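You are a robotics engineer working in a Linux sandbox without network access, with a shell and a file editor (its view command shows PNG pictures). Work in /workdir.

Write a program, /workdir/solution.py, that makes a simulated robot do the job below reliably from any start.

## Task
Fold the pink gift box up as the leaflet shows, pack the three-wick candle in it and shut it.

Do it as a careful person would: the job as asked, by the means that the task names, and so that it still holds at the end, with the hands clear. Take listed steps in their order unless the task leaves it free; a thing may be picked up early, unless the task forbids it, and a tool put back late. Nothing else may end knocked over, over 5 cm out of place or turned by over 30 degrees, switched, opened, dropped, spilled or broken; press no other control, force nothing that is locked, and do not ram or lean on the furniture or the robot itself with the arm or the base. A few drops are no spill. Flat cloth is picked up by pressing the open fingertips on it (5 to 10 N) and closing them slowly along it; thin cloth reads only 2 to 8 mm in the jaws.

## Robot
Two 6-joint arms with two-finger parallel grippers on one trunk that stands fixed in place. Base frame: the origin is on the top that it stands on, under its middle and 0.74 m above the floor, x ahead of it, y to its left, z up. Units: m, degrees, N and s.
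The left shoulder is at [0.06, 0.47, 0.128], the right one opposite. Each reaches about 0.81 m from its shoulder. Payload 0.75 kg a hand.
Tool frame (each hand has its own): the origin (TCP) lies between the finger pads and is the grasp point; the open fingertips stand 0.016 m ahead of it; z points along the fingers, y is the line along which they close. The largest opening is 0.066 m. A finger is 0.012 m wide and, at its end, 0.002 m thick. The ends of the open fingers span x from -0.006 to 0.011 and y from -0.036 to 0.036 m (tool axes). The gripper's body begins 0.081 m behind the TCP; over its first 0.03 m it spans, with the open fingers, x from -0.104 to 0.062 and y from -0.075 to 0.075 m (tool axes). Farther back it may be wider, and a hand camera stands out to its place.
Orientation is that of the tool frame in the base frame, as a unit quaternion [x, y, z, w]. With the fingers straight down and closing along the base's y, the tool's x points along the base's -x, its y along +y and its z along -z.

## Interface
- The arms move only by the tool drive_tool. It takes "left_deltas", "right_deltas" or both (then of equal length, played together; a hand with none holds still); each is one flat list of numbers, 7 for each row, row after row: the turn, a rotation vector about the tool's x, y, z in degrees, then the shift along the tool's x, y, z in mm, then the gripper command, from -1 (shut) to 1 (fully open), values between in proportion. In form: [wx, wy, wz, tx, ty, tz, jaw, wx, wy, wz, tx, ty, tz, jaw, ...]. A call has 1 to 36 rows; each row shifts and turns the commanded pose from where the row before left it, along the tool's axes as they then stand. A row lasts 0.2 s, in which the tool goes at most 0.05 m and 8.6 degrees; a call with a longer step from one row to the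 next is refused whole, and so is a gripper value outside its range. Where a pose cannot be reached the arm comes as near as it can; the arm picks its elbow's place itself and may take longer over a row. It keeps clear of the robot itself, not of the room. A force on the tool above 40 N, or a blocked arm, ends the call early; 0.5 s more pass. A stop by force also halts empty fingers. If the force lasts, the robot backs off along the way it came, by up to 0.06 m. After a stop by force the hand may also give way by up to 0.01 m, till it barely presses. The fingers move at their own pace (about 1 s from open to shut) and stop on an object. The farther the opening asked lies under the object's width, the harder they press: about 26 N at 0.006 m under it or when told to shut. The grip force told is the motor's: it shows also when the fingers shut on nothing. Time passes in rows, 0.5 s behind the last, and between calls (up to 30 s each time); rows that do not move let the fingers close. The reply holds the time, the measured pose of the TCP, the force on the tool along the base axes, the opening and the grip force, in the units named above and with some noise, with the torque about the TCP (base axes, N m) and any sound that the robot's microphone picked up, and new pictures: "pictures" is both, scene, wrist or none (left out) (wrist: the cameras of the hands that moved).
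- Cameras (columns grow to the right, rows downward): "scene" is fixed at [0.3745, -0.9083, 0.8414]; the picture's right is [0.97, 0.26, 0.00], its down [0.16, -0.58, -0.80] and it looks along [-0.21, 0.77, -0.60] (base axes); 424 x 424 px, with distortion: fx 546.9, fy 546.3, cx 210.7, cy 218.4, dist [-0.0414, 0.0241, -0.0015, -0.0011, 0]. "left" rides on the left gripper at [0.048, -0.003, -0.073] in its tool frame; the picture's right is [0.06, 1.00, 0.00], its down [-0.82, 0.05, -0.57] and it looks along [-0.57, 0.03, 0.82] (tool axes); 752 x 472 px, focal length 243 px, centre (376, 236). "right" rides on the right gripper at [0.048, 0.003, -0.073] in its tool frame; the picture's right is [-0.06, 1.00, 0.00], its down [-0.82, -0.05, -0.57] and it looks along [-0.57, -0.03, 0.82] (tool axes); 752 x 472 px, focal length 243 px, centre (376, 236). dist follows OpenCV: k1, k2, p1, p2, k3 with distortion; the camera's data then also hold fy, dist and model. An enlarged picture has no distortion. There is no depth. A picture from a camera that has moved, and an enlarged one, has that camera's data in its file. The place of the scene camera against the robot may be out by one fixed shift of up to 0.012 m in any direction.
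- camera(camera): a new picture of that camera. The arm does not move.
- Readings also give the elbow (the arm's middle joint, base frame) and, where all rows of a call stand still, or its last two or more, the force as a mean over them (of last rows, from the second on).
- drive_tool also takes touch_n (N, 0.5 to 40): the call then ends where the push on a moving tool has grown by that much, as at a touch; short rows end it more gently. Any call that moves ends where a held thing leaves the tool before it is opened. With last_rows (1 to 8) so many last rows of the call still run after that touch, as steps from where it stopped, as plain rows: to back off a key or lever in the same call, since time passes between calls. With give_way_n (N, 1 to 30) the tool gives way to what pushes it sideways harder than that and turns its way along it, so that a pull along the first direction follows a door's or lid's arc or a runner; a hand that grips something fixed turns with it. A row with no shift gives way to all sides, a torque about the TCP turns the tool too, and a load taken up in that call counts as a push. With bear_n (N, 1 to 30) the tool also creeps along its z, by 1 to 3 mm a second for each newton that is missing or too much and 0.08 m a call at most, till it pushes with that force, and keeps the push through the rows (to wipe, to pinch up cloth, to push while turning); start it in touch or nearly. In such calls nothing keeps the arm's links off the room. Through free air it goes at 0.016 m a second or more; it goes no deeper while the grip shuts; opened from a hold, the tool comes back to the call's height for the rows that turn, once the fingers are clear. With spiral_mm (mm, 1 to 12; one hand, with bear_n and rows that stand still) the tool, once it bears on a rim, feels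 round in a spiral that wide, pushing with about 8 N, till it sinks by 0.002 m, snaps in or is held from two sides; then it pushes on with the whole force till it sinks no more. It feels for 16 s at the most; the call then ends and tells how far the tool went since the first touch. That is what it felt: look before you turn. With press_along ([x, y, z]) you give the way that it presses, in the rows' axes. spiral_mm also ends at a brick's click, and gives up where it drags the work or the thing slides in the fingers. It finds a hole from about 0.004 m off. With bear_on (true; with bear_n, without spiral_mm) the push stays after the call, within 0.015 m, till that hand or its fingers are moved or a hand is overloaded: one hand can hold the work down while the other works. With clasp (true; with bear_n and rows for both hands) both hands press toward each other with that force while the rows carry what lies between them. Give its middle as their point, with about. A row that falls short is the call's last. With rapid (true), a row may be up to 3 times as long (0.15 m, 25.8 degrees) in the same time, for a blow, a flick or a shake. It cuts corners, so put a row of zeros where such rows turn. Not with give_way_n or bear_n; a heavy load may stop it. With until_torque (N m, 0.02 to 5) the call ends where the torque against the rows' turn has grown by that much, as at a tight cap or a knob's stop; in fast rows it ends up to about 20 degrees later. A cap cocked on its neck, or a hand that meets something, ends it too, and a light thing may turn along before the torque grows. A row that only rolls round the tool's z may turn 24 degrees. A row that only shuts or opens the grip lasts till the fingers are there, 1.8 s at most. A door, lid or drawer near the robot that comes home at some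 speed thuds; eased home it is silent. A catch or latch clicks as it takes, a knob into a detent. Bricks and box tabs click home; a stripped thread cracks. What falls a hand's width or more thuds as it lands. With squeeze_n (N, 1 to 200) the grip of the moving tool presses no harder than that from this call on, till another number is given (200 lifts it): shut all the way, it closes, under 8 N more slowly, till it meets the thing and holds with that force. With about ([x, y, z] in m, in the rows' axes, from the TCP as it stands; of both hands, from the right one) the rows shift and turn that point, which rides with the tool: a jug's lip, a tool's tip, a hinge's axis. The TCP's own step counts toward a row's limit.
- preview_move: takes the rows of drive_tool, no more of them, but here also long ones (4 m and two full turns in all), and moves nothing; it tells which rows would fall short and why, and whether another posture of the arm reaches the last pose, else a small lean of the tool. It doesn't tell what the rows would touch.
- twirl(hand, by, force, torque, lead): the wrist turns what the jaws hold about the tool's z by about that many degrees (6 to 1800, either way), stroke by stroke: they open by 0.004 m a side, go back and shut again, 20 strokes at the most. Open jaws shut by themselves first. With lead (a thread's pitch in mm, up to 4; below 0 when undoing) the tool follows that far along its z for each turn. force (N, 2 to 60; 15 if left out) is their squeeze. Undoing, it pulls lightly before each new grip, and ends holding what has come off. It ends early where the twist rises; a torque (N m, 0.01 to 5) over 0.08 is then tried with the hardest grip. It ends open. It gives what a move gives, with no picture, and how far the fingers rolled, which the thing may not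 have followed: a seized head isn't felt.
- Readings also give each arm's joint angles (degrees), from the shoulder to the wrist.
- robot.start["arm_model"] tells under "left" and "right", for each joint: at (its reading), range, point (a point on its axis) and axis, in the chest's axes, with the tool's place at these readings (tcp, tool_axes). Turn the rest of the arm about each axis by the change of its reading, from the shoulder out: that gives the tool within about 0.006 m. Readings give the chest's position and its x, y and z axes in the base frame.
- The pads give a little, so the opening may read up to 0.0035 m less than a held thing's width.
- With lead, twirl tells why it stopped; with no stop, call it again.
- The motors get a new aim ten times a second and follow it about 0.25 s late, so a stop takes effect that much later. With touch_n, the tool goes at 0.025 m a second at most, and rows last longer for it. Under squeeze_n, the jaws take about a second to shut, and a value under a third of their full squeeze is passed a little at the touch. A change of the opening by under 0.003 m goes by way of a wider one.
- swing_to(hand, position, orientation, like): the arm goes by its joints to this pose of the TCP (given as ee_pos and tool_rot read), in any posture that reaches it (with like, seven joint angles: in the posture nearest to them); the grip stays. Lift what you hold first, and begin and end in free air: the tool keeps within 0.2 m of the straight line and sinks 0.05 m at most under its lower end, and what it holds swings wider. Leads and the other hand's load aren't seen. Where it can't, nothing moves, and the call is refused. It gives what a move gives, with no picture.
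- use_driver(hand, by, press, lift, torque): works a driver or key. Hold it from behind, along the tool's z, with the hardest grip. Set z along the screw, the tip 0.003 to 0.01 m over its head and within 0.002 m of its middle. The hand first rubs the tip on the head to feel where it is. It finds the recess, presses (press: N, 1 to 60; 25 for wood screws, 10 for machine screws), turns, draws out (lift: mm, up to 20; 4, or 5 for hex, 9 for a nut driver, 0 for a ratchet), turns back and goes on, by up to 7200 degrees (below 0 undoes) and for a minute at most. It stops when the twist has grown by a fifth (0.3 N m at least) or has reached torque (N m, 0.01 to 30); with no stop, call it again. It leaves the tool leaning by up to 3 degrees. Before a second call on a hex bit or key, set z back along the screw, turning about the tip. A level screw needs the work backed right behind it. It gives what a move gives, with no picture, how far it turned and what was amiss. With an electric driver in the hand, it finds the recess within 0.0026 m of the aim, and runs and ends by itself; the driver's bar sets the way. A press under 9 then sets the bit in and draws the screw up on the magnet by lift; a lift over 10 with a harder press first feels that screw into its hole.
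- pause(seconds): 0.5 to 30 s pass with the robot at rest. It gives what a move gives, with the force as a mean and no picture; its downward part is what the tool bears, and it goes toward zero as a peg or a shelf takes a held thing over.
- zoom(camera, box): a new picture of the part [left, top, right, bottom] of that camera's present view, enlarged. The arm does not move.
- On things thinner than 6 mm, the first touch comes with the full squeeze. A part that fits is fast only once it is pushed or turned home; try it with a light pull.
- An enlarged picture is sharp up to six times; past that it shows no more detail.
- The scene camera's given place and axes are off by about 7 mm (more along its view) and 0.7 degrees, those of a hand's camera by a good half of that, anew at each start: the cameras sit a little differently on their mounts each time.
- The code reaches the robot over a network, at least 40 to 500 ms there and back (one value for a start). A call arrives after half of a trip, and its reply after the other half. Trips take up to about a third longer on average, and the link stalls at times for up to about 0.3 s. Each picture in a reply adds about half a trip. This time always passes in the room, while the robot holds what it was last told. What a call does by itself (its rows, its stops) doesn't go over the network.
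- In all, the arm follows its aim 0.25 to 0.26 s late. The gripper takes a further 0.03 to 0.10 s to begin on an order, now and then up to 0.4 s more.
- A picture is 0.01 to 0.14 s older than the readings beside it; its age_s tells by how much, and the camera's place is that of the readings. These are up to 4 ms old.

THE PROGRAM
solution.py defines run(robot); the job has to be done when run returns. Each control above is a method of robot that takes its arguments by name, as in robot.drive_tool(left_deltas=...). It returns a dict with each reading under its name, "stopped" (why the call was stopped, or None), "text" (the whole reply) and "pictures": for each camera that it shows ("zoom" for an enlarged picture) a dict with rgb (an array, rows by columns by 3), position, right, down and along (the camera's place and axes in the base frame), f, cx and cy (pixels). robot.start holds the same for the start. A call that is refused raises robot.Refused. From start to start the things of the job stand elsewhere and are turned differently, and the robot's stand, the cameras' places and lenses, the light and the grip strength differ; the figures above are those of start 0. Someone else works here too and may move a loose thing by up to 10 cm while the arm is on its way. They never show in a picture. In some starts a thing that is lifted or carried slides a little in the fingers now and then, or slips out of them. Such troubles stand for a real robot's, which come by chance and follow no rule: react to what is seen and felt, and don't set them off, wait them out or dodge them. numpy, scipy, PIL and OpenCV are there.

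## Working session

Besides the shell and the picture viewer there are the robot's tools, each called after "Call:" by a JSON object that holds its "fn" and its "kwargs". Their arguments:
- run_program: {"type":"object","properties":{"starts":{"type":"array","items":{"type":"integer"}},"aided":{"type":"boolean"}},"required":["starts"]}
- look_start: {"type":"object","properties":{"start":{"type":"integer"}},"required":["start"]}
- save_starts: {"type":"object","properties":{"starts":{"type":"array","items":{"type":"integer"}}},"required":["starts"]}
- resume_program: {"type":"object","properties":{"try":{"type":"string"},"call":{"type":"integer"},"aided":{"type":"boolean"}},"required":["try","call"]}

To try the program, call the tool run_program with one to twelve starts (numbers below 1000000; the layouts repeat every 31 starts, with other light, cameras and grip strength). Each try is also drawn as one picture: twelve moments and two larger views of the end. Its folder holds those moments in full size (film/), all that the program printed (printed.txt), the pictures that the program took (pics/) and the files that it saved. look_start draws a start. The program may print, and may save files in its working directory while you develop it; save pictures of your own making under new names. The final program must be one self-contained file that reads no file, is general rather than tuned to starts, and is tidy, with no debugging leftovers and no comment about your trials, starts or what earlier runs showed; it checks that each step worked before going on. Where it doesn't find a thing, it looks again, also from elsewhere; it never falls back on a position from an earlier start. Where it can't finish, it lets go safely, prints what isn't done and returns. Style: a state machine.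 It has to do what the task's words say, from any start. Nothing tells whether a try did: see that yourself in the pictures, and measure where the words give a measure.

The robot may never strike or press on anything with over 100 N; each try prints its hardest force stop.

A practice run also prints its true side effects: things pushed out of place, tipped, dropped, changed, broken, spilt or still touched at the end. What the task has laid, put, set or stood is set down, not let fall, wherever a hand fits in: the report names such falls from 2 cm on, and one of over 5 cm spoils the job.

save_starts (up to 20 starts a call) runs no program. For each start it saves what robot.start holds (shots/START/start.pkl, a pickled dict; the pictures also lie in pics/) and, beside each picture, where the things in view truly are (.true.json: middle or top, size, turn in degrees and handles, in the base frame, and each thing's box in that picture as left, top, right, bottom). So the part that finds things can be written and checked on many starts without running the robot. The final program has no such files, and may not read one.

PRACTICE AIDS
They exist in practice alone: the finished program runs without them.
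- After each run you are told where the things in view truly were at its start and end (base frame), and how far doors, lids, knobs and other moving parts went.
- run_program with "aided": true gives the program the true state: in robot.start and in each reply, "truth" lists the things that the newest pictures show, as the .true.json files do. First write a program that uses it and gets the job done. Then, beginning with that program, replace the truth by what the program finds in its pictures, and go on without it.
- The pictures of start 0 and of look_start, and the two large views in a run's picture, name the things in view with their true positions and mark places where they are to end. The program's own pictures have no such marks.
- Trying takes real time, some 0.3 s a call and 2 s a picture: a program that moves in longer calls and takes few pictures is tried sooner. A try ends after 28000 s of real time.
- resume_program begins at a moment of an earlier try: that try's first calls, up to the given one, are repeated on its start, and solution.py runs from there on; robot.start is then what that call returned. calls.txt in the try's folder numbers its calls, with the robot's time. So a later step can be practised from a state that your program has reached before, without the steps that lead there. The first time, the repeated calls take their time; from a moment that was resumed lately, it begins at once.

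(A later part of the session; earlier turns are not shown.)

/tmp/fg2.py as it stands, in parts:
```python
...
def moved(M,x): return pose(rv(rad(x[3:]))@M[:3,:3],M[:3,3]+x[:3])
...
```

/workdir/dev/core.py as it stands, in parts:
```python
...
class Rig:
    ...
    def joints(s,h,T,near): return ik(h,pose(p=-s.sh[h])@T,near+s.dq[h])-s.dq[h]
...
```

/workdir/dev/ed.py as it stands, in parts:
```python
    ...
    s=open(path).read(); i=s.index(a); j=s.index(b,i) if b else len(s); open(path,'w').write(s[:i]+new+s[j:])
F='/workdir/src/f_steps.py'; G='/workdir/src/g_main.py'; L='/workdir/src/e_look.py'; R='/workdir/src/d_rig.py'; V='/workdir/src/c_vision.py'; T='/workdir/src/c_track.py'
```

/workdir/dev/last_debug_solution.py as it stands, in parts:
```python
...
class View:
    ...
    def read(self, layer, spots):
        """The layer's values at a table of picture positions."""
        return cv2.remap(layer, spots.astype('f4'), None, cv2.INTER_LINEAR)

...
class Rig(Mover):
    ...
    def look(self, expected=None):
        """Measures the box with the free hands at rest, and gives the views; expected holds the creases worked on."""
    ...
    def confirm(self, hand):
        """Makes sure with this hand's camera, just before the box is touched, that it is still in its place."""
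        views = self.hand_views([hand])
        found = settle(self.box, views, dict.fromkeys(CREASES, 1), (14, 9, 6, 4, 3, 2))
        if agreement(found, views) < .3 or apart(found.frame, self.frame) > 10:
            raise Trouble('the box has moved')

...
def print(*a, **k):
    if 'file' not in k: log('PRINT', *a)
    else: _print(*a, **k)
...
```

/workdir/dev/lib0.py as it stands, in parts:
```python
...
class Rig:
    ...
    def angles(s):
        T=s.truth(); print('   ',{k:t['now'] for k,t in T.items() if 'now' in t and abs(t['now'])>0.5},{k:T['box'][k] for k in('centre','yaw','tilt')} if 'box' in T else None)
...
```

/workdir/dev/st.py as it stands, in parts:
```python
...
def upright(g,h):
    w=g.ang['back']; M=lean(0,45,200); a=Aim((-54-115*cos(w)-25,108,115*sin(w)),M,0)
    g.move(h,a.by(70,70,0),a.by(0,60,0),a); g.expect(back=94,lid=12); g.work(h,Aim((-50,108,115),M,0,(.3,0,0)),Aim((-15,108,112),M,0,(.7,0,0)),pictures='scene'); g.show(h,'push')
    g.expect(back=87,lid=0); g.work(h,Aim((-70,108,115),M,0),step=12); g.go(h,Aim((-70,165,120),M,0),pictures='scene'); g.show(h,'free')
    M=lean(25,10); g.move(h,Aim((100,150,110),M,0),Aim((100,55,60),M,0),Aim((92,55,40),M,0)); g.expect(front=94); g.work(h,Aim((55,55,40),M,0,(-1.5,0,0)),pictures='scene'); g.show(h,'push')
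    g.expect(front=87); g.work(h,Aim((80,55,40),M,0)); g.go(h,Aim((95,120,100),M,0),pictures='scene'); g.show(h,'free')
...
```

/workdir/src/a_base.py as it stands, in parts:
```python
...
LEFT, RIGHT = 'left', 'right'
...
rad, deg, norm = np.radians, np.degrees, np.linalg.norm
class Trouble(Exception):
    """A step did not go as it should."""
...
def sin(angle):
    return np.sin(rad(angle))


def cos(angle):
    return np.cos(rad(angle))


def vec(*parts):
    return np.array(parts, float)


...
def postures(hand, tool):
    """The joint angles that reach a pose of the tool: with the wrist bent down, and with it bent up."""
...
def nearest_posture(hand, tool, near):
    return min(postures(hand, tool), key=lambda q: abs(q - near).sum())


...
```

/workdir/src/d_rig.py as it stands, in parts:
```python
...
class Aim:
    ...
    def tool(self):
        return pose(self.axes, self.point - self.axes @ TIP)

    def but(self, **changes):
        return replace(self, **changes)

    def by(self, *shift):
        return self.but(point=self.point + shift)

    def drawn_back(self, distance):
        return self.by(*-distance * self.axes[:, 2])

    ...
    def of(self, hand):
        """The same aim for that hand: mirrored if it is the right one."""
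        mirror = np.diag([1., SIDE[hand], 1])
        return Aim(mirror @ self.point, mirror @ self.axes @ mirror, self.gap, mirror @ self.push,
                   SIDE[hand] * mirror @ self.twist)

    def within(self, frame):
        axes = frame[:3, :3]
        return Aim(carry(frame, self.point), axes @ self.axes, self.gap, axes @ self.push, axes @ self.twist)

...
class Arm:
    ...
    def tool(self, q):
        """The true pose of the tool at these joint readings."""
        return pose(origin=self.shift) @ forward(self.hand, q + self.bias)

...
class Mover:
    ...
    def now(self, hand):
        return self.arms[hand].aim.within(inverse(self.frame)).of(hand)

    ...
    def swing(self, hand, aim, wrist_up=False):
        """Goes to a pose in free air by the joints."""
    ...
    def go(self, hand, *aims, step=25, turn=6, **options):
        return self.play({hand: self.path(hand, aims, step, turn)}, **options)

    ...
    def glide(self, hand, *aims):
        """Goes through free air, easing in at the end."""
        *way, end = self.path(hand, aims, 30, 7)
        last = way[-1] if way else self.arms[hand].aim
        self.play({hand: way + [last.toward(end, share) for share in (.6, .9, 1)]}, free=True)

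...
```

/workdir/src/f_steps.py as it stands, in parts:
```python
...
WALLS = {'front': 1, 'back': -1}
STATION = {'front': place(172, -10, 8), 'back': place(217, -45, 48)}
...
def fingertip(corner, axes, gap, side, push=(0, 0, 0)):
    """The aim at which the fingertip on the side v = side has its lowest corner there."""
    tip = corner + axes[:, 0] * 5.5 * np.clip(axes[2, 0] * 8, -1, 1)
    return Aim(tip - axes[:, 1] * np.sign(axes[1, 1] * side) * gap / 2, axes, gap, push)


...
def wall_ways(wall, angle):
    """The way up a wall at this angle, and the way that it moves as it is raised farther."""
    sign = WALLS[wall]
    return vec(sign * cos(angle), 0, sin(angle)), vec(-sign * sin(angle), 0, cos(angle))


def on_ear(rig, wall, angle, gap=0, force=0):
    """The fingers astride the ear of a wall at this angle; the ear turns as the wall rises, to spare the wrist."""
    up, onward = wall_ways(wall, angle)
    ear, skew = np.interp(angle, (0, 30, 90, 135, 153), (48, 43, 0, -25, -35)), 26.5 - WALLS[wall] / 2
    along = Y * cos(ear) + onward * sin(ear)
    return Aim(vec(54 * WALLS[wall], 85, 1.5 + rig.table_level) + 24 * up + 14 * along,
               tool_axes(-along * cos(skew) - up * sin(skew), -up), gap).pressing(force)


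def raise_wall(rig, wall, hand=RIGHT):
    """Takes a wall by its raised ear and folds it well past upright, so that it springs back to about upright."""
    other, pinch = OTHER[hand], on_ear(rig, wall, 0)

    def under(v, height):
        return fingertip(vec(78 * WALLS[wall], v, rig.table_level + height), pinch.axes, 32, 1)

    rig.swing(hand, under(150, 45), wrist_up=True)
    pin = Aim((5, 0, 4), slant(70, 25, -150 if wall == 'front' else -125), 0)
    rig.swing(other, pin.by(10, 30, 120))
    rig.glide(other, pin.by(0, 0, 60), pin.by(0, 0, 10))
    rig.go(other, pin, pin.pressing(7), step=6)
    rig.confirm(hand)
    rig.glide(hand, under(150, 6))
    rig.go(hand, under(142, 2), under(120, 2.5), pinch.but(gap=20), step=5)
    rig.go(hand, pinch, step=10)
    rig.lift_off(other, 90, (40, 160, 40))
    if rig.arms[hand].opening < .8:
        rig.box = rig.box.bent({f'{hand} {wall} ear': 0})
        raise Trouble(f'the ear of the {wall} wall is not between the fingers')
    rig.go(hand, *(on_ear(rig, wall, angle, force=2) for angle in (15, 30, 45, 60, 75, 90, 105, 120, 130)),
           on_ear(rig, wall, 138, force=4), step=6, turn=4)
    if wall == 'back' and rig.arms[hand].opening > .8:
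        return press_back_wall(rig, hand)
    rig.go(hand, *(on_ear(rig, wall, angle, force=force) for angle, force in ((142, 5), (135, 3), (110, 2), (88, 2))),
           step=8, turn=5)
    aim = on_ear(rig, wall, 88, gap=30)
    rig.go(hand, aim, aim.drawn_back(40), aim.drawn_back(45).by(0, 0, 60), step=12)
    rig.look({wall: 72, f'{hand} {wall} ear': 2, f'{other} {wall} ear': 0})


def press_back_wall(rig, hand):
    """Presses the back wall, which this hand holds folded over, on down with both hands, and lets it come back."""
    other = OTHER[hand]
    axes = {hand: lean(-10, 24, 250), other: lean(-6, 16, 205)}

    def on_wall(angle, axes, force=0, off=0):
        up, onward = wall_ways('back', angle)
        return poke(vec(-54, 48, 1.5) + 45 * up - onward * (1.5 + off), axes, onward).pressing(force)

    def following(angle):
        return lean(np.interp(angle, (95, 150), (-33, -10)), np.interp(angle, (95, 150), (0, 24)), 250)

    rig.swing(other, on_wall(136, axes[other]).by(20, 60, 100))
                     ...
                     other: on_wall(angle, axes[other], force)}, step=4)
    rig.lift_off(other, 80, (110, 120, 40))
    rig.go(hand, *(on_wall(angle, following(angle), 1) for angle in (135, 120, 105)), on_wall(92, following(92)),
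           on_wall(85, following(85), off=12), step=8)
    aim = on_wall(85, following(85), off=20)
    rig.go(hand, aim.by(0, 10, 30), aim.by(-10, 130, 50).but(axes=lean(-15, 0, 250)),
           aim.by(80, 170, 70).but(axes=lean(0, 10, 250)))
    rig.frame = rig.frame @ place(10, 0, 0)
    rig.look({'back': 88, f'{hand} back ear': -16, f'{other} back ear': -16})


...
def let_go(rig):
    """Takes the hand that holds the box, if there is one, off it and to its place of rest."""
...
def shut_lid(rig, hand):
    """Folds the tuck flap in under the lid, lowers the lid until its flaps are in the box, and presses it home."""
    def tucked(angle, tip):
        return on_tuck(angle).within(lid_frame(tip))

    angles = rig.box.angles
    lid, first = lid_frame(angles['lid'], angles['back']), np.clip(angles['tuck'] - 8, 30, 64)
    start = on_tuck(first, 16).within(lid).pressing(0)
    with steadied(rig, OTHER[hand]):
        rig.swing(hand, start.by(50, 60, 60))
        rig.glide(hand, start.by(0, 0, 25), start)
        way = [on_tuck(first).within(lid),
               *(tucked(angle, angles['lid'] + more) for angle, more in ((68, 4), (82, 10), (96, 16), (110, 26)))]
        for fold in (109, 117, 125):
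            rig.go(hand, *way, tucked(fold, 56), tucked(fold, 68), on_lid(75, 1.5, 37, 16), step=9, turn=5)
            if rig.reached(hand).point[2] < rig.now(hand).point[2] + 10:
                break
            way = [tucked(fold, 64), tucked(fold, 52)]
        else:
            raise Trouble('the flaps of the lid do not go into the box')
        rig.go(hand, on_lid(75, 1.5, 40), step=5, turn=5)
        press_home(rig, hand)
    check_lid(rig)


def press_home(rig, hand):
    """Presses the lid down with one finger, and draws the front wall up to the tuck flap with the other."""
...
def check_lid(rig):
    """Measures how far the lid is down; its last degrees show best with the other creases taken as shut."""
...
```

```bash
cd /workdir && cat src/d_rig.py
```

```text
# ------------------------------------------------------------------------------------------------------ motion

FULL_GRIP = 200


def tool_axes(along, toward):
    """Tool axes with z along the first vector and x as near as can be to the second."""
    z = unit(np.asarray(along, float))
    x = unit(toward - z * (z @ toward))
    return np.column_stack([x, np.cross(z, x), z])


def lean(frontward, outward, camera=180):
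    """Fingers down, the wrist leaning to the front and outward, the hand's camera on the side of this azimuth."""
    return tool_axes((-np.tan(rad(frontward)), -np.tan(rad(outward)), -1), vec(cos(camera), sin(camera), 0))


def slant(azimuth, tilt, roll):
    """Fingers down, the wrist leaning toward an azimuth, then rolled from where the camera is on that side."""
    return rot(Z * rad(azimuth)) @ rot(Y * rad(tilt)) @ np.diag([1., -1, -1]) @ rot(Z * rad(roll))


@dataclass
class Aim:
    """The place between the fingertips, the tool's axes, the opening, and the force and torque (N m) to exert."""
    point: np.ndarray
    axes: np.ndarray
    gap: float
    push: np.ndarray = (0, 0, 0)
    twist: np.ndarray = (0, 0, 0)

    def __post_init__(self):
        self.point, self.push, self.twist = vec(*self.point), vec(*self.push), vec(*self.twist)

    def tool(self):
        return pose(self.axes, self.point - self.axes @ TIP)

    def but(self, **changes):
        return replace(self, **changes)

    def by(self, *shift):
        return self.but(point=self.point + shift)

    def drawn_back(self, distance):
        return self.by(*-distance * self.axes[:, 2])

    def pressing(self, force):
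        return self.but(push=-force * Z, twist=(0, 0, 0))

    def toward(self, other, share):
        point, gap, push, twist = (getattr(self, name) * (1 - share) + getattr(other, name) * share
                                   for name in ('point', 'gap', 'push', 'twist'))
        return Aim(point, self.axes @ rot(rotvec(self.axes.T @ other.axes) * share), gap, push, twist)

    def of(self, hand):
        """The same aim for that hand: mirrored if it is the right one."""
        mirror = np.diag([1., SIDE[hand], 1])
        return Aim(mirror @ self.point, mirror @ self.axes @ mirror, self.gap, mirror @ self.push,
                   SIDE[hand] * mirror @ self.twist)

    def within(self, frame):
        axes = frame[:3, :3]
        return Aim(carry(frame, self.point), axes @ self.axes, self.gap, axes @ self.push, axes @ self.twist)

    def rows_to(self, other, step, turn):
        """How many rows the way to the other aim takes."""
        return int(np.ceil(max(1, norm(other.point - self.point) / step, norm(other.push - self.push) / 2,
                               abs(other.gap - self.gap) / max(step / 2, 5),
                               deg(norm(rotvec(self.axes.T @ other.axes))) / turn)))


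class Arm:
    """One arm: its readings, how they are off, and what it was last told."""

    def __init__(self, hand, start):
        self.hand = hand
        self.bias, self.shift, self.friction = np.zeros(6), np.zeros(3), FRICTION.copy()
        self.take(start)
        self.mount = inverse(self.reading) @ given_camera(start['pictures'][hand])
        self.settle(min(66, self.opening))

    def take(self, reply):
        """Keeps this arm's readings."""
        hand, sign = self.hand, -SIDE[self.hand]
        self.reading = pose(Rotation.from_quat(reply[f'{hand}_tool_rot']).as_matrix(),
                            np.array(reply[f'{hand}_ee_pos']) * 1000)
        angles = rad(np.delete(reply[f'{hand}_joint angles'], 2)) * (sign, 1, 1, sign, 1, sign)
        self.q = nearest_posture(hand, self.reading, angles)
        self.opening = reply[f'{hand}_opening'] * 1000

    def tool(self, q):
        """The true pose of the tool at these joint readings."""
        return pose(origin=self.shift) @ forward(self.hand, q + self.bias)

    def camera(self, q):
        return self.tool(q) @ self.mount

    def halt(self):
        """After a stop the robot holds the arm where it stands, with an allowance for its sag."""
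        self.command = forward(self.hand, self.q + FRICTION.mean(0))

    def settle(self, gap):
        """Takes the place where the arm stands for its aim."""
        self.halt()
        self.goal, self.lead, self.aim = self.q, np.full(6, .5), self.aim_at(self.q, gap)

    def aim_at(self, q, gap):
        tool = self.tool(q)
        return Aim(carry(tool, TIP), tool[:3, :3], gap)

    def joints_for(self, aim, near):
        return nearest_posture(self.hand, pose(origin=-self.shift) @ aim.tool(), near + self.bias) - self.bias

    def step_to(self, aim):
        """The change of the commanded pose that brings the soft joints to the aim against friction and load."""
        q = self.joints_for(aim, self.goal)
        motion = jacobian(self.hand, q)
        self.lead = np.clip(self.lead + (q - self.goal) / rad(.12), 0, 1)
        if aim.push[2] < -4.5:
            self.lead[1:3] = motion[2, 1:3] < 0
        low, high = self.friction
        before = self.command
        self.goal, self.aim = q, aim
        self.command = forward(self.hand, q + low + (high - low) * self.lead
                               + motion.T @ np.r_[aim.push, aim.twist] / STIFFNESS)
        return inverse(before) @ self.command

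    def learn_friction(self, goals):
        """After a free move through these goals, moves the friction's limits by what each joint fell short."""
        run = np.zeros(6)
        for change in np.diff(goals, axis=0):
            run = np.where(change * run < 0, 0, run) + change
        short = np.clip(self.goal - self.q, -rad(.6), rad(.6))
        for joint in np.flatnonzero(abs(run) > rad(1)):
            self.friction[int(run[joint] > 0), joint] += .4 * short[joint]


class Mover:
    """Moves the arms through aims that are given in a working frame, as for the left hand."""

    def __init__(self, robot):
        self.robot = robot
        self.arms = {hand: Arm(hand, robot.start) for hand in HANDS}
        self.frame = np.eye(4)
        self.heard = ''
        self.stops = 0

    def call(self, control, **arguments):
        """Uses one of the robot's controls, and keeps what it reads and hears."""
        try:
            reply = getattr(self.robot, control)(**arguments)
        except self.robot.Refused as refusal:
            raise Trouble(f'{control} was refused: {refusal}')
        for hand, arm in self.arms.items():
            if f'{hand}_ee_pos' in reply:
                arm.take(reply)
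            if reply['stopped'] or f'{hand} hand out of reach' in reply['text']:
                arm.halt()
        self.heard += ''.join(line for line in reply['text'].split('\n') if 'heard' in line)
        return reply

    def after_stop(self, reason, gaps, free):
        """Takes up the work again after a stop of the hands with these openings; tells whether it was harmless."""
        for hand, gap in gaps.items():
            self.arms[hand].settle(gap)
        harmless = 'left the tool' in reason
        self.stops += .4 if harmless else 9 if free else 3
        if self.stops > 8:
            raise Trouble(reason)
        for hand, arm in self.arms.items():
            if arm.aim.push.any():
                self.play({hand: [arm.aim]})
        return harmless

    def now(self, hand):
        return self.arms[hand].aim.within(inverse(self.frame)).of(hand)

    def reached(self, hand):
        """Where the hand truly is, as an aim."""
        arm = self.arms[hand]
        return arm.aim_at(arm.q, arm.opening).within(inverse(self.frame)).of(hand)

    def placed(self, hand, aim):
        return aim.of(hand).within(self.frame)

    def can_reach(self, hand, aim):
        """Whether the arm gets straight to the aim, with some room to spare toward its own foot."""
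        arm, aim = self.arms[hand], self.placed(hand, aim)
        aim = aim.by(*10 * unit((SHOULDER[hand] - aim.point) * (1, 1, 0)))
        step = inverse(arm.command) @ forward(hand, arm.joints_for(aim, arm.goal))
        row = [*deg(rotvec(step[:3, :3])), *step[:3, 3], aim.gap / 33 - 1]
        return 'fall short' not in self.call('preview_move', **{f'{hand}_deltas': row})['text']

    def swing(self, hand, aim, wrist_up=False):
        """Goes to a pose in free air by the joints."""
        arm, aim, sign = self.arms[hand], self.placed(hand, aim), -SIDE[hand]
        options = postures(hand, aim.tool())
        q = arm.joints_for(aim, options[1] if wrist_up else min(options, key=lambda option: abs(option[3])))
        command = forward(hand, q)
        while reason := self.call('swing_to', hand=hand, position=(command[:3, 3] / 1000).tolist(),
                                  orientation=Rotation.from_matrix(command[:3, :3]).as_quat().tolist(),
                                  like=np.insert(deg(q) * (sign, 1, 1, sign, 1, sign), 2, 0).tolist())['stopped']:
            self.after_stop(reason, {hand: arm.aim.gap}, free=True)
        arm.command, arm.goal, arm.lead, arm.aim = command, q, np.full(6, .5), aim.but(gap=arm.aim.gap)

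    def path(self, hand, aims, step=25, turn=6):
        """One aim in the base frame for each row of the way through the aims."""
        way, start = [], self.arms[hand].aim
        for aim in aims:
            end = self.placed(hand, aim)
            count = start.rows_to(end, step, turn)
            way += [start.toward(end, (k + 1) / count) for k in range(count)]
            start = end
        return way

    def play(self, ways, free=False, **options):
        """Drives each hand along its way; after a stop, goes on from where the hands stand."""
        length = max(map(len, ways.values()))
        ways = {hand: way + way[-1:] * (length - len(way)) for hand, way in ways.items()}
        rows, origin = {hand: [] for hand in ways}, []
        goals = {hand: [self.arms[hand].goal] for hand in ways}
        for index in range(length):
            steps = {hand: self.arms[hand].step_to(way[index]) for hand, way in ways.items()}
            parts = 1 + int(max(max(norm(s[:3, 3]) / 48, deg(norm(rotvec(s[:3, :3]))) / 8.4) for s in steps.values()))
            origin += [index] * parts
            for hand, step in steps.items():
                turn, jaw = rotvec(step[:3, :3]) / parts, np.clip(ways[hand][index].gap / 33 - 1, -1, 1)
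                rows[hand] += [[*deg(turn), *rot(-turn * k) @ step[:3, 3] / parts, jaw] for k in range(parts)]
                goals[hand].append(self.arms[hand].goal)
        for first in range(0, len(origin), 36):
            reply = self.call('drive_tool', **options,
                              **{f'{hand}_deltas': np.ravel(rows[hand][first:first + 36]).tolist() for hand in ways})
            if reply['stopped']:
                row = re.search(r'row (\d+)', reply['stopped'])
                index = origin[min(first + int(row[1]) - 1, len(origin) - 1)] if row else length - 1
                harmless = self.after_stop(reply['stopped'], {hand: way[index].gap for hand, way in ways.items()}, free)
                if index + 1 == length and not harmless:
                    return reply
                return self.play({hand: way[index + 1:] or way[-1:] for hand, way in ways.items()}, **options)
        for hand in ways if free else ():
            self.arms[hand].learn_friction(goals[hand])
        return reply

    def go(self, hand, *aims, step=25, turn=6, **options):
        return self.play({hand: self.path(hand, aims, step, turn)}, **options)

    def go_both(self, aims, step=25, free=False):
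        self.play({hand: self.path(hand, [aim], step) for hand, aim in aims.items()}, free)

    def glide(self, hand, *aims):
        """Goes through free air, easing in at the end."""
        *way, end = self.path(hand, aims, 30, 7)
        last = way[-1] if way else self.arms[hand].aim
        self.play({hand: way + [last.toward(end, share) for share in (.6, .9, 1)]}, free=True)

    def work(self, hand, *aims, step=8, turn=4):
        """Moves one hand while the other, which holds the card, takes up its push."""
        way, holder = self.path(hand, aims, step, turn), self.arms[OTHER[hand]].aim
        counter = [-.8 * aim.push * (1, 1, 0) for aim in way]
        self.play({hand: way, OTHER[hand]: [
            holder.but(push=force + holder.push * Z, twist=np.cross(aim.point - holder.point, force) * Z / 1000)
            for aim, force in zip(way, counter)]})

    def ride(self, aims, goal, step=14):
        """Moves what the hands hold or push at these aims from the working frame to the goal."""
        start, change = self.frame, offset(goal, self.frame)
        count = 1 + int(max(norm(change[:3]) / step, abs(change[5]) / 4,
                            *(self.now(hand).rows_to(aim, step, 4) for hand, aim in aims.items())))
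        ways = {hand: [self.now(hand).toward(aim, share).of(hand).within(nudged(start, change * share))
                       for share in np.linspace(0, 1, count + 1)[1:]] for hand, aim in aims.items()}
        self.frame = goal
        self.play(ways)

    def touch(self, hand, aim):
        """Goes down from the aim until a fingertip stands."""
        depth = 0
        while depth > -7:
            self.go(hand, aim.by(0, 0, depth).pressing(5), step=4)
            before, depth = depth, self.reached(hand).point[2] - aim.point[2]
            if depth > before - 1.2:
                return
        raise Trouble('the fingertip found nothing to stand on')

    def lift_off(self, hand, rise, *then):
        """Takes the push off a fingertip where it has got to, lifts it, and goes on by these shifts."""
        aim = self.now(hand).pressing(0)
        aim = aim.but(point=(*self.reached(hand).point[:2], aim.point[2]))
        self.go(hand, aim, aim.by(0, 0, 12), step=12)
        self.go(hand, aim.by(0, 0, rise), *(aim.by(0, 0, rise).by(*shift) for shift in then))
```

```bash
cd /workdir && cat src/e_look.py; cat runs/101_start227/printed.txt; grep -il refus runs/*/printed.txt runs/*/log.txt; sed -n 140,148p runs/103_start202/calls.txt | cut -c1-300; grep -i -B2 -A2 refus runs/101_start227/calls.txt | cut -c1-200
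```

```text
# ----------------------------------------------------------------------------------------------------- looking

REST = Aim((250, 200, 150), lean(0, 30, 90), 66)
LOOKOUT = Aim((310, 230, 180), lean(14, 22, 70), 66)
ARM_SLACK = np.r_[[3.] * 6, .6, .6, .6, .25, .25, .25, 1.5, 2, 2.5]
SCENE_SLACK = vec(15, 15, 15, .7, .7, .7)


@dataclass
class Sighting:
    """Where a camera stood, seen from the flat blank in one of its places, with the weights of that measurement."""
    camera: str
    joints: np.ndarray
    blank: int
    frame: np.ndarray
    weights: np.ndarray


def sight_blank(box, view, noise):
    """The frame and the weights of a sighting; None if the view shows too little of the blank."""
    box = search_box(box, [view], 48, 16)
    _, fitting, told = align(box, [view], [1e-3] * 6, {}, (20, 14, 10, 7, 5, 3, 2, 2))
    if fitting < 120:
        return None
    axes = np.kron(np.eye(2), box.frame[:3, :3])
    spread = np.linalg.inv(axes.T @ told[-6:, -6:] @ axes + 1e-4 * np.eye(6)) + np.diag(np.repeat(noise, 3) ** 2)
    return inverse(box.frame) @ view.camera, np.linalg.cholesky(np.linalg.inv(spread)).T


class Rig(Mover):
    """The arms and the cameras, with what they last showed of the box and the candle."""

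    def __init__(self, robot):
        super().__init__(robot)
        self.given_scene = given_camera(robot.start['pictures']['scene'])
        self.overview = View(robot.start['pictures']['scene'], self.given_scene, (0, 0))
        self.mounts, self.sightings, self.blanks = {}, [], []
        self.box = self.candle = self.holder = self.carrier = None
        self.pressed, self.seated = set(), set()
        self.table_level, self.most_upright = 0, 90
        self.packed = self.set_down = self.upset = False
        self.tries = Counter()

    def after_stop(self, reason, gaps, free):
        harmless = super().after_stop(reason, gaps, free)
        if harmless and self.carrier in gaps:
            raise Trouble('the candle has slipped out of the fingers')
        return harmless

    def rest(self, *hands, spot=REST):
        """Takes the hands out to where their cameras overlook the work."""
        frame, self.frame = self.frame, np.eye(4)
        try:
            for hand in hands:
                if self.now(hand).rows_to(spot.but(gap=self.now(hand).gap), 5, 2) > 1:
                    self.swing(hand, spot)
                self.arms[hand].aim = self.arms[hand].aim.but(gap=66)
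        finally:
            self.frame = frame

    def hand_pictures(self, hands):
        return self.play({hand: [self.arms[hand].aim] for hand in hands}, pictures='wrist')['pictures']

    def hand_views(self, hands):
        pictures = self.hand_pictures(hands)
        return [View(pictures[hand], self.arms[hand].camera(self.arms[hand].q), (.8, .15)) for hand in hands]

    def scene_view(self, points, margin, slack=(.3, .015)):
        """An enlarged picture of the scene camera that takes in the points, with a margin round them."""
        spots, size = self.overview.project(points), min(self.overview.pink.shape) - 1
        scale = self.overview.focal / norm(np.mean(points, 0) - self.overview.camera[:3, 3])
        half = np.clip(np.ptp(spots, axis=0).max() / 2 + margin * scale, 36, size / 2)
        middle = np.clip((spots.min(0) + spots.max(0)) / 2, half, size - half)
        picture = self.call('zoom', camera='scene', box=np.r_[middle - half, middle + half].astype(int).tolist())
        picture = picture['pictures']['zoom']
        return View(picture, self.overview.camera @ inverse(self.given_scene) @ given_camera(picture), slack)

    def survey(self, tour):
        """Pictures the flat blank from the poses of the tour, and learns from that how arms and cameras are off."""
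        x, y = self.box.frame[:2, 3]
        self.frame = place(np.clip(x, 200, 240), np.clip(y, -60, 60), 0)
        shots = []
        for aim in tour:
            self.go_both({hand: aim for hand in HANDS}, step=35, free=True)
            pictures = self.hand_pictures(HANDS)
            shots += [(hand, arm.q, pictures[hand]) for hand, arm in self.arms.items()]
        self.rest(*HANDS)
        for hand, arm in self.arms.items():
            if hand not in self.mounts:
                arm.mount = self.mounts[hand] = true_mount([shot[2] for shot in shots if shot[0] == hand], arm.mount)
        found = [(hand, q, sight_blank(self.box, View(picture, self.arms[hand].camera(q), (25, 5)), (.5, .12)))
                 for hand, q, picture in shots]
        found.append(('scene', None, sight_blank(self.box, self.scene_view(self.box.face_points(), 70, (15, 1)),
                                                 (.3, .005))))
        fresh = [Sighting(camera, q, len(self.blanks), *seen) for camera, q, seen in found if seen]
        blanks, agree = self.calibrate(self.sightings + fresh, self.blanks + [self.box.frame])
        fresh = [seen for seen, agrees in zip(fresh, agree[len(self.sightings):]) if agrees]
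        if min(sum(seen.camera == hand for seen in fresh) for hand in HANDS) < .6 * len(tour):
            raise Trouble('the pictures of the blank do not agree')
        self.sightings, self.blanks = self.sightings + fresh, blanks
        self.believe(Box(blanks[-1], self.box.angles))

    def calibrate(self, sightings, blanks):
        """Fits joint offsets, camera mounts and the blank's places; gives those, and which sightings agree."""
        slack = np.r_[ARM_SLACK, ARM_SLACK, SCENE_SLACK, np.tile((60, 60, 8), len(blanks))]

        def adopt(values):
            for arm, own in zip(self.arms.values(), values[:30].reshape(2, 15)):
                arm.bias, arm.shift = rad(own[:6]), own[12:] - 2 * Z
                arm.mount = nudged(self.mounts[arm.hand], own[6:12])
            self.overview.camera = nudged(self.given_scene, values[30:36])
            return [nudged(frame, (x, y, 0, 0, 0, turn))
                    for frame, (x, y, turn) in zip(blanks, values[36:].reshape(-1, 3))]

        def misses(values):
            frames, out = adopt(values), []
            for seen in sightings:
                arm = self.arms.get(seen.camera)
                camera = arm.camera(seen.joints) if arm else self.overview.camera
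                out += [*seen.weights @ offset(seen.frame, inverse(frames[seen.blank]) @ camera)]
            return np.array(out)

        total = np.zeros(len(slack))
        for width in (60, 20, 10, 10):
            miss = misses(total)
            rows = np.array([(miss - misses(total + step)) * 1e3 for step in np.eye(len(slack)) * 1e-3]).T
            total += robust_step(rows, miss, np.ones(len(miss)), width, total, slack)[0]
        agree = norm(misses(total).reshape(-1, 6), axis=1) < 6
        for arm in self.arms.values():
            arm.aim = arm.aim_at(arm.goal, arm.aim.gap)
        return adopt(total), agree

    def believe(self, box):
        self.frame = place(*box.frame[:2, 3], heading(box.frame))
        self.box = Box(self.frame, box.angles)

    def look(self, expected=None):
        """Measures the box with the free hands at rest, and gives the views; expected holds the creases worked on."""
        expected = expected or {}
        before = Box(self.frame, self.box.angles)
        starts = [before.bent(expected), before] if expected else [before]
        free = [hand for hand in HANDS if hand != self.holder]
        locked = [name for name in CREASES if name.split()[0] in self.seated and 'wing' not in name]
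        self.rest(*free)
        views = self.hand_views(free) + [self.scene_view(starts[0].face_points(), 25)]
        found = track(starts, views, expected, locked)
        if not found:
            self.rest(*free, spot=LOOKOUT)
            views = self.hand_views(free) + [self.scene_view(starts[0].face_points(), 130)]
            self.rest(*free)
            found = track([*starts, *(search_box(box, views, 128, 40) for box in starts)], views, CREASES)
        if not found:
            self.box = starts[0]
            raise Trouble('the box is not as it should be')
        self.seated = {hand for hand in self.seated if found.angles[f'{hand} outer'] > 80}
        self.believe(found)
        return views

    def confirm(self, hand):
        """Makes sure with this hand's camera, just before the box is touched, that it is still in its place."""
        views = self.hand_views([hand])
        found = settle(self.box, views, dict.fromkeys(CREASES, 1), (14, 9, 6, 4, 3, 2))
        if agreement(found, views) < .3 or apart(found.frame, self.frame) > 10:
            raise Trouble('the box has moved')

raise_wall: swing_to was refused: it found no way there; nothing moved
The candle is packed and the box is shut.
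runs/043_start29/printed.txt
runs/045_start29/printed.txt
runs/101_start227/printed.txt
runs/087_start21/log.txt
runs/094_start93/log.txt
runs/094_start95/log.txt
runs/103_start202/log.txt
140 256.7 s drive_tool
141 258.1 s swing_to
142 259.8 s drive_tool
143 261.0 s drive_tool
144 264.2 s drive_tool
145 265.2 s drive_tool
146 270.2 s drive_tool
147 273.6 s swing_to
148 274.9 s drive_tool
```

```bash
cd /workdir && grep -i -B4 -A3 refus runs/087_start21/log.txt runs/094_start93/log.txt runs/094_start95/log.txt | cut -c1-190; cat src/a_base.py | sed -n 60,135p; cat src/x_prev.py
```

```text
runs/087_start21/log.txt-[104 196s]      . flip_ear:1124   | l g66 e[0,0,-1] F[2,-2,-2] | r g66 e[-1,0,-5] F[4,3,-2]
runs/087_start21/log.txt-[105 196s]   track 3 prior [169.4, -14.6, 8.4] got [168.6, -12.5, 9.4] true [172.0, -14.0, 10.0] cpu 2.1 agree 0.74 
runs/087_start21/log.txt-        saw Rfear=19 | off 
runs/087_start21/log.txt-[105 196s] == raise_wall front
runs/087_start21/log.txt:[106 196s] PRINT raise_wall: swing_to was refused: it found no way there; nothing moved
runs/087_start21/log.txt-[106 196s] == recover
runs/087_start21/log.txt-[107 200s]      . recover:1791   | l g66 e[0,0,0] F[3,-3,-1] | r g66 e[-1,0,-4] F[5,3,-2]
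runs/087_start21/log.txt-[108 200s]   track 3 prior [168.6, -12.5, 9.4] got [168.6, -12.5, 9.4] true [172.0, -14.0, 10.0] cpu 18.8 agree 0.74 
--
runs/094_start93/log.txt-[114 207s]      . flip_ear:1144   | l g66 e[-1,1,-8] F[0,0,-8] | r g66 e[-1,0,-5] F[0,1,-7]
runs/094_start93/log.txt-[115 207s]   track 3 prior [172.4, -12.5, 8.7] got [170.1, -9.3, 9.6] true [172.0, -7.0, 9.0] cpu 2.1 agree 0.75 
runs/094_start93/log.txt-        saw Rfear=21 | off 
runs/094_start93/log.txt-[115 207s] == raise_wall front
runs/094_start93/log.txt:[116 207s] PRINT raise_wall: swing_to was refused: it found no way there; nothing moved
runs/094_start93/log.txt-[116 207s] == recover
runs/094_start93/log.txt-[117 211s]      . recover:1856   | l g66 e[-1,1,-6] F[1,-1,-7] | r g66 e[-1,0,-2] F[2,4,-2]
runs/094_start93/log.txt-[118 211s]   track 3 prior [170.1, -9.3, 9.6] got [170.1, -9.2, 9.6] true [172.0, -7.0, 9.0] cpu 23.6 agree 0.74 
--
runs/094_start95/log.txt-[62 115s]      . flip_ear:1144   | l g66 e[-1,1,-5] F[4,-5,-4] | r g66 e[0,0,-2] F[7,4,1]
runs/094_start95/log.txt-[63 115s]   track 3 prior [168.0, -7.3, 9.6] got [167.8, -4.7, 10.2] true [163.0, -5.0, 10.0] cpu 2.1 agree 0.75 
runs/094_start95/log.txt-        saw Rfear=17 | off 
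runs/094_start95/log.txt-[63 115s] == raise_wall front
runs/094_start95/log.txt:[64 115s] PRINT raise_wall: swing_to was refused: it found no way there; nothing moved
runs/094_start95/log.txt-[64 115s] == recover
runs/094_start95/log.txt-[65 119s]      . recover:1856   | l g66 e[-1,0,-4] F[3,-5,-4] | r g66 e[-1,0,-2] F[6,4,0]
runs/094_start95/log.txt-[66 119s]   track 3 prior [167.8, -4.7, 10.2] got [167.7, -4.6, 10.2] true [163.0, -5.0, 10.0] cpu 22.9 agree 0.74 
    return frame


def place(x, y, turn):
    """A frame that lies on the table."""
    return pose(rot(Z * rad(turn)), (x, y, 0))


def heading(frame):
    return deg(np.arctan2(frame[1, 0], frame[0, 0]))


def inverse(frame):
    return pose(frame[:3, :3].T, -frame[:3, :3].T @ frame[:3, 3])


def carry(frame, points):
    return np.asarray(points, float) @ frame[:3, :3].T + frame[:3, 3]


def nudged(frame, step):
    """The frame shifted by step[:3] and turned about its own origin by step[3:] degrees."""
    return pose(rot(rad(step[3:])) @ frame[:3, :3], frame[:3, 3] + step[:3])


def offset(frame, start):
    """The step by which start is nudged into frame."""
    return np.r_[frame[:3, 3] - start[:3, 3], deg(rotvec(frame[:3, :3] @ start[:3, :3].T))]


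# --------------------------------------------------------------------------------------------------- arm model

SHOULDER = {hand: vec(60, 470 * SIDE[hand], 128) for hand in HANDS}
FLANGE = np.array([[0., 0, 1], [0, 1, 0], [-1, 0, 0]])
TIP = vec(4.5, 0, 16)
STIFFNESS = vec(43, 265, 227, 10.4, 37, 10.4)
FRICTION = rad([[-.2, -1.7, -.8, -.2, -.2, -.25], [.2, -.15, .3, .2, .3, .2]])


def forward(hand, q):
    """The tool's pose at these joint angles."""
    upper = rot(Z * q[0]) @ rot(Y * q[1])
    fore = upper @ rot(Y * (q[2] - np.pi / 2))
    wrist = fore @ rot(X * q[3]) @ rot(Y * q[4]) @ rot(X * q[5])
    return pose(wrist @ FLANGE, SHOULDER[hand] + upper @ (60, 0, 300) + fore[:, 0] * 300 + wrist[:, 0] * 200)


def postures(hand, tool):
    """The joint angles that reach a pose of the tool: with the wrist bent down, and with it bent up."""
    wrist = tool[:3, 3] - 200 * tool[:3, 2] - SHOULDER[hand]
    upper, crook = np.hypot(60, 300), np.arctan2(60, 300)
    reach = min(norm(wrist), upper + 299.9)
    waist = np.arctan2(wrist[1], wrist[0])
    shoulder = (np.arctan2(norm(wrist[:2]), wrist[2]) - crook
                - np.arccos((upper ** 2 + reach ** 2 - 300 ** 2) / (2 * upper * reach)))
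    elbow = np.pi + crook - np.arccos((upper ** 2 + 300 ** 2 - reach ** 2) / (2 * upper * 300))
    m = (rot(Z * waist) @ rot(Y * (shoulder + elbow - np.pi / 2))).T @ tool[:3, :3] @ FLANGE.T
    return [vec(waist, shoulder, elbow, np.arctan2(s * m[1, 0], -s * m[2, 0]),
                s * np.arccos(np.clip(m[0, 0], -1, 1)), np.arctan2(s * m[0, 1], s * m[0, 2])) for s in (1, -1)]


def nearest_posture(hand, tool, near):
    return min(postures(hand, tool), key=lambda q: abs(q - near).sum())


def jacobian(hand, q):
    """Motion of the fingertips (m, radians) for a radian of each joint."""
    tool = forward(hand, q)
    columns = []
    for step in np.eye(6) * 1e-5:
        change = (forward(hand, q + step) - tool) * 1e5
        spin = change[:3, :3] @ tool[:3, :3].T
        columns.append([*carry(change, TIP) / 1000, spin[2, 1], spin[0, 2], spin[1, 0]])
    return np.array(columns).T




def run(robot):
    rig = Rig(robot); rig.rest(RIGHT, LEFT); arm = rig.arms[LEFT]
    rig.swing(LEFT, Aim((200, 300, 150), lean(0, 0, 90), 66)); rig.go(LEFT, rig.now(LEFT).but(gap=66))
    for az in (-90, -55, -15):
        for rel in (-90, -45, 0, 45, 90):
            out = []
            for reach in (140, 155, 170, 185, 200):
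                for tilt in (0, 20):
                    F = place(60 + reach * cos(az), 470 + reach * sin(az), az + 90 + rel)
                    best = min((Aim((0, 0, 15), lean(0, s * tilt, 90), 66).within(F) for s in (1, -1)), key=lambda a: -norm(a.drawn_back(200).point[:2] - (60, 470)))
                    a, b = best.by(0, 0, 120).tool(), best.tool(); rows = []
                    for p, q in ((arm.command, a), (a, b)):
                        s = inverse(p) @ q; rows += [*deg(rotvec(s[:3, :3])), *s[:3, 3], 1]
                    t = robot.preview_move(left_deltas=[float(x) for x in rows])['text']
                    log(az, rel, reach, tilt, deg(postures(LEFT, b)[0]).round(), t.replace('\n', ' ')[:400])
```

```bash
cd /workdir && sed -n 1,58p src/a_base.py; cat dev/mkd.py
```

```text
"""Folds the pink gift box, packs the three-wick candle in it and shuts it.

Lengths are in mm, angles in degrees (joint angles in radians), forces in N. The box frame has its origin under
the middle of the box's floor, u toward the front wall and v toward the left wall. Moves are written for the left
hand and mirrored for the right one.
"""
import re
from collections import Counter
from contextlib import contextmanager
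from dataclasses import dataclass, replace
from itertools import chain

import cv2
import numpy as np
from scipy.optimize import least_squares
from scipy.spatial.transform import Rotation

LEFT, RIGHT = 'left', 'right'
HANDS = (LEFT, RIGHT)
SIDE = {LEFT: 1, RIGHT: -1}
OTHER = {LEFT: RIGHT, RIGHT: LEFT}
X, Y, Z = np.eye(3)
rad, deg, norm = np.radians, np.degrees, np.linalg.norm


class Trouble(Exception):
    """A step did not go as it should."""


# ---------------------------------------------------------------------------------------------------- geometry

def sin(angle):
    return np.sin(rad(angle))


def cos(angle):
    return np.cos(rad(angle))


def vec(*parts):
    return np.array(parts, float)


def unit(vectors):
    return vectors / (norm(vectors, axis=-1, keepdims=True) + 1e-12)


def rot(vector):
    """The matrix of a rotation vector given in radians."""
    return cv2.Rodrigues(np.asarray(vector, float))[0]


def rotvec(matrix):
    return Rotation.from_matrix(matrix).as_rotvec()


def pose(axes=np.eye(3), origin=(0, 0, 0)):
    frame = np.eye(4)
"mkd.py key=value ... [from=TRY:STEPTEXT[:k]] : debug build"
import sys,pickle,base64,glob,subprocess
subprocess.run(['/workdir/dev/mk2.sh','z_debug.py']); opt={}
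for a in sys.argv[1:]:
    k,v=a.split('=',1)
    if k=='from':
        t,n=v.split(':'); d=glob.glob(f'/workdir/runs/{t}*')[0]; f=open(d+'/snaps.pkl','rb'); S={}
        while True:
            try: x=pickle.load(f); S[x['n']]=x
            except EOFError: break
        x=S[int(n)]; opt['state']=base64.b64encode(pickle.dumps(x)); print(d.split('/')[-1],x['n'],x['step'])
    else: opt[k]=v.split(',') if k=='film' else eval(v) if k=='attrs' else v
open('/workdir/solution.py','a').write(f'OPT.update({opt!r})\n'+(open(opt['patch']).read() if 'patch' in opt else ''))
```

```bash
cd /workdir && python3 - <<'E'
import re
p='src/a_base.py'; s=open(p).read()
s=s.replace('''    """A step did not go as it should."""

''','''    """A step did not go as it should."""


class Refusal(Trouble):
    """The robot has refused a call, and nothing has moved."""

''',1); open(p,'w').write(s)

p='src/d_rig.py'; s=open(p).read()
s=s.replace("raise Trouble(f'{control} was refused: {refusal}')","raise Refusal(f'{control} was refused: {refusal}')")
s=s.replace('''    def swing(self, hand, aim, wrist_up=False):
        """Goes to a pose in free air by the joints."""
        arm,''','''    def swing(self, hand, aim, wrist_up=False):
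        """Goes to a pose in free air by the joints; where the robot finds no way, sets out from a little higher."""
        for _ in range(3):
            try:
                return self.swing_from_here(hand, aim, wrist_up)
            except Refusal:
                self.go(hand, self.now(hand).by(0, 8, 12))
        self.swing_from_here(hand, aim, wrist_up)

    def swing_from_here(self, hand, aim, wrist_up):
        arm,''',1); open(p,'w').write(s)

p='src/f_steps.py'; s=open(p).read()
s=s.replace('''def on_ear(rig, wall, angle, gap=0, force=0):
    """The fingers astride the ear of a wall at this angle; the ear turns as the wall rises, to spare the wrist."""
    up, onward = wall_ways(wall, angle)
    ear, skew = np.interp(angle, (0, 30, 90, 135, 153), (48, 43, 0, -25, -35)), 26.5 - WALLS[wall] / 2
    along = Y * cos(ear) + onward * sin(ear)
''','''def on_ear(rig, wall, angle, gap=0, force=0, ear=None):
    """The fingers astride the ear of a wall at this angle; the ear turns as the wall rises, to spare the wrist."""
    up, onward = wall_ways(wall, angle)
    if ear is None:
        ear = np.interp(angle, (0, 30, 90, 135, 153), (48, 43, 0, -25, -35))
    along, skew = Y * cos(ear) + onward * sin(ear), 26.5 - WALLS[wall] / 2
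''',1)
s=s.replace('''    """Takes a wall by its raised ear and folds it well past upright, so that it springs back to about upright."""
''','''    """Takes a flat wall by its raised ear, while the other hand keeps the blank from sliding, and folds it up."""
''',1)
s=s.replace('''        raise Trouble(f'the ear of the {wall} wall is not between the fingers')
    rig.go(hand, *(on_ear(rig, wall, angle, force=2) for angle in (15, 30, 45, 60, 75, 90, 105, 120, 130)),
           on_ear(rig, wall, 138, force=4), step=6, turn=4)
''','''        raise Trouble(f'the ear of the {wall} wall is not between the fingers')
    overfold_wall(rig, wall, hand, 0)


def refold_wall(rig, wall, hand=RIGHT):
    """Takes a wall that has sprung back too far by its ear, and folds it again."""
    let_go(rig)
    angle = rig.box.angles[wall]
    astride = on_ear(rig, wall, angle, gap=30, ear=rig.box.angles[f'{hand} {wall} ear'])
    rig.swing(hand, astride.drawn_back(60).by(0, 0, 60), wrist_up=True)
    rig.confirm(hand)
    rig.glide(hand, astride.drawn_back(55), astride)
    rig.go(hand, astride.but(gap=0), step=10)
    if rig.arms[hand].opening < .8:
        raise Trouble(f'the ear of the {wall} wall is not between the fingers')
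    overfold_wall(rig, wall, hand, angle + 10)


def overfold_wall(rig, wall, hand, start):
    """Folds the wall that the hand holds on from this angle, so far that it springs back to about upright."""
    stages = [angle for angle in (15, 30, 45, 60, 75, 90, 105, 120, 130) if angle > start]
    rig.go(hand, *(on_ear(rig, wall, angle, force=2) for angle in stages), on_ear(rig, wall, 138, force=4),
           step=6, turn=4)
''',1)
s=s.replace('''    rig.look({'back': 88, f'{hand} back ear': -16, f'{other} back ear': -16})
''','''    rig.look({'back': 88, f'{hand} back ear': -16, f'{other} back ear': -16})
''',1)
s=s.replace("    check_lid(rig)\n\ndef check_lid","    check_lid(rig)\n\n\ndef check_lid")
open(p,'w').write(s)
E
cat > /tmp/t.py <<'E'
import subprocess
src=''.join(open(f'/workdir/src/{n}.py').read() for n in 'a_base b_box c_vision c_track d_rig e_look f_steps g_main'.split())
exec(src)
class R: table_level=0
F=STATION['back']; hand=RIGHT
pinch=on_ear(R,'back',0)
a=fingertip(vec(-78,150,45),pinch.axes,32,1).of(hand).within(F)
q=postures(hand,a.tool())[1]; print(deg(q).round())
for ang in range(0,140,3):
    q=nearest_posture(hand,on_ear(R,'back',ang).of(hand).within(F).tool(),q)
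    if ang%15==0 or ang==138: print(ang,deg(q).round())
for ang,ear in ((79,-3),(70,2),(82,-20),(60,10),(55,20)):
    st=on_ear(R,'back',ang,30,ear=ear)
    for x in (st.drawn_back(60).by(0,0,60),st): print(ang,ear,[deg(p).round().tolist() for p in postures(hand,x.of(hand).within(F).tool())], x.axes[:,2].round(2))
E
python3 /tmp/t.py; sed -n 1,40p /workdir/dev/dry2.py
```

```text
[  26.    2.  137. -111.  -51.  -62.]
0 [ 35.   8. 143. -94. -43. -77.]
15 [  36.    9.  133. -116.  -48.  -45.]
30 [  36.   14.  123. -130.  -58.  -22.]
45 [  34.   21.  116. -129.  -70.   -8.]
60 [  32.   26.  113. -127.  -77.    6.]
75 [  30.   29.  111. -124.  -80.   21.]
90 [  30.   29.  112. -121.  -80.   37.]
105 [  30.   29.  111. -121.  -79.   55.]
120 [  31.   28.  110. -123.  -77.   75.]
135 [  33.   28.  106. -128.  -77.   96.]
138 [  34.   29.  106. -129.  -77.  100.]
79 -3 [[20.0, 15.0, 114.0, 58.0, 87.0, -146.0], [20.0, 15.0, 114.0, -122.0, -87.0, 34.0]] [ 0.13 -0.89 -0.44]
79 -3 [[28.0, 26.0, 120.0, 66.0, 75.0, -157.0], [28.0, 26.0, 120.0, -114.0, -75.0, 23.0]] [ 0.13 -0.89 -0.44]
70 2 [[20.0, 15.0, 115.0, 58.0, 88.0, -156.0], [20.0, 15.0, 115.0, -122.0, -88.0, 24.0]] [ 0.13 -0.89 -0.44]
70 2 [[28.0, 26.0, 120.0, 66.0, 75.0, -168.0], [28.0, 26.0, 120.0, -114.0, -75.0, 12.0]] [ 0.13 -0.89 -0.44]
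82 -20 [[16.0, 7.0, 129.0, 67.0, 78.0, -144.0], [16.0, 7.0, 129.0, -113.0, -78.0, 36.0]] [ 0.36 -0.84 -0.41]
82 -20 [[27.0, 22.0, 132.0, 81.0, 68.0, -159.0], [27.0, 22.0, 132.0, -99.0, -68.0, 21.0]] [ 0.36 -0.84 -0.41]
60 10 [[21.0, 15.0, 113.0, 55.0, 88.0, -167.0], [21.0, 15.0, 113.0, -125.0, -88.0, 13.0]] [ 0.09 -0.88 -0.47]
60 10 [[28.0, 25.0, 120.0, 63.0, 75.0, -178.0], [28.0, 25.0, 120.0, -117.0, -75.0, 2.0]] [ 0.09 -0.88 -0.47]
55 20 [[24.0, 15.0, 108.0, 50.0, 89.0, -170.0], [24.0, 15.0, 108.0, -130.0, -89.0, 10.0]] [ 0.01 -0.84 -0.55]
55 20 [[31.0, 24.0, 116.0, 57.0, 74.0, 179.0], [31.0, 24.0, 116.0, -123.0, -74.0, -1.0]] [ 0.01 -0.84 -0.55]
"""dry run of solution.py with ideal vision: python3 dry2.py START [call numbers to draw] [v]"""
import sys,os,itertools,pickle,json
exec(open('/workdir/solution.py').read().split('# ==DEBUG==')[0])
from scipy.spatial import ConvexHull
LO=rad([-175,-104,2,-175,-105,-175]); HI=rad([175,70,178,175,126,175])
def bx(x,y,z): return np.array(list(itertools.product(x,y,z)),float)
def pieces(g):
    P={'rail':bx((-17,20),(-75,75),(-73,-100)),'cam':bx((20,62),(-12,12),(-71,-92)),'motor':bx((-38,28),(-30,30),(-100,-132)),
       'd405':np.array([(x,y,z) for y in(-25,25) for x,z in((-102,-95),(-113,-118),(-72,-138),(-38,-132),(-38,-114),(-58,-114))],float),'wrist':bx((-40,20),(-32,32),(-132,-220))}
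    for s in(1,-1): P['f+' if s>0 else 'f-']=np.vstack([bx(x,(s*(g/2+a),s*(g/2+b)),(z,)) for x,a,b,z in(((-1,10),0,1.5,16),((-19,20),5,24,-36),((-25,28),7,26,-52),((-18,20),7,26,-73))])
    return P
_c={}
def model(g):
    g=round(g)
    if g not in _c:
        o={}
        for k,V in pieces(g).items():
            H=ConvexHull(V); E={tuple(sorted((t[i],t[i-1]))) for t in H.simplices for i in range(3)}
            S=np.vstack([np.linspace(V[a],V[b],int(norm(V[a]-V[b])/10)+2) for a,b in E]); o[k]=(V,H.equations,S,H.simplices)
        _c[g]=o
    return _c[g]
def fill(line):
    c=np.array(line,'f4'); lo=c.min(0); hi=c.max(0); G=[p for p in itertools.product(np.arange(lo[0],hi[0],6),np.arange(lo[1],hi[1],6)) if cv2.pointPolygonTest(c,(float(p[0]),float(p[1])),False)>0]
    E=np.vstack([np.linspace(a,b,int(norm(a-b)/4)+2) for a,b in zip(c,np.roll(c,1,0))]); Q=np.vstack([E]+([G] if G else [])); return np.c_[Q,np.full(len(Q),1.5)]
PTS={k:fill(v[3]) for k,v in PANELS.items()}
CPT=np.array([(u,v,z) for u in np.linspace(-26,26,6) for v in np.linspace(-62,62,13) for z in(0,-17)])
def dist(eq,P): return (P@eq[:,:3].T+eq[:,3]).max(1).min()
def draw(st,box,views=((0,20),(90,10),(0,90)),c=(0,0,70),sc=.8,n=480):
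    tris=[]; F=box.frame
    for k,T in zip(NAMES,folded(box.angles)): tris.append((carry(T,np.c_[PANELS[k][3],np.full(len(PANELS[k][3]),1.5)]),(230,150,170)))
    tris.append((carry(inverse(F)@W_.candle,bx((-26,26),(-62,62),(0,))[[0,1,3,2]]),(250,250,200)))
    tris.append((carry(inverse(F),[(50*cos(a),50*sin(a),25) for a in range(0,360,30)]),(90,90,90)))
    for h,(T,g) in st.items():
        for k,(V,eq,S,sx) in model(g).items():
            W=carry(inverse(F)@T,V); tris+=[(W[t],(90,140,220) if h==LEFT else (110,200,110)) for t in sx]
    out=[]
    for az,el in views:
        d=np.array([cos(az)*cos(el),sin(az)*cos(el),sin(el)]); r=np.array([-sin(az),cos(az),0]); up=np.cross(d,r); im=np.full((n,n,3),255,'u1'); zb=np.full((n,n),-1e9); YY,XX=np.mgrid[:n,:n]
        for W,col in tris:
            Q=np.c_[(W-c)@r*sc+n/2,n/2-(W-c)@up*sc,W@d]; m=np.zeros((n,n),'u1'); cv2.fillPoly(m,[Q[:,:2].round().astype('i4')],1); m=m>0
```

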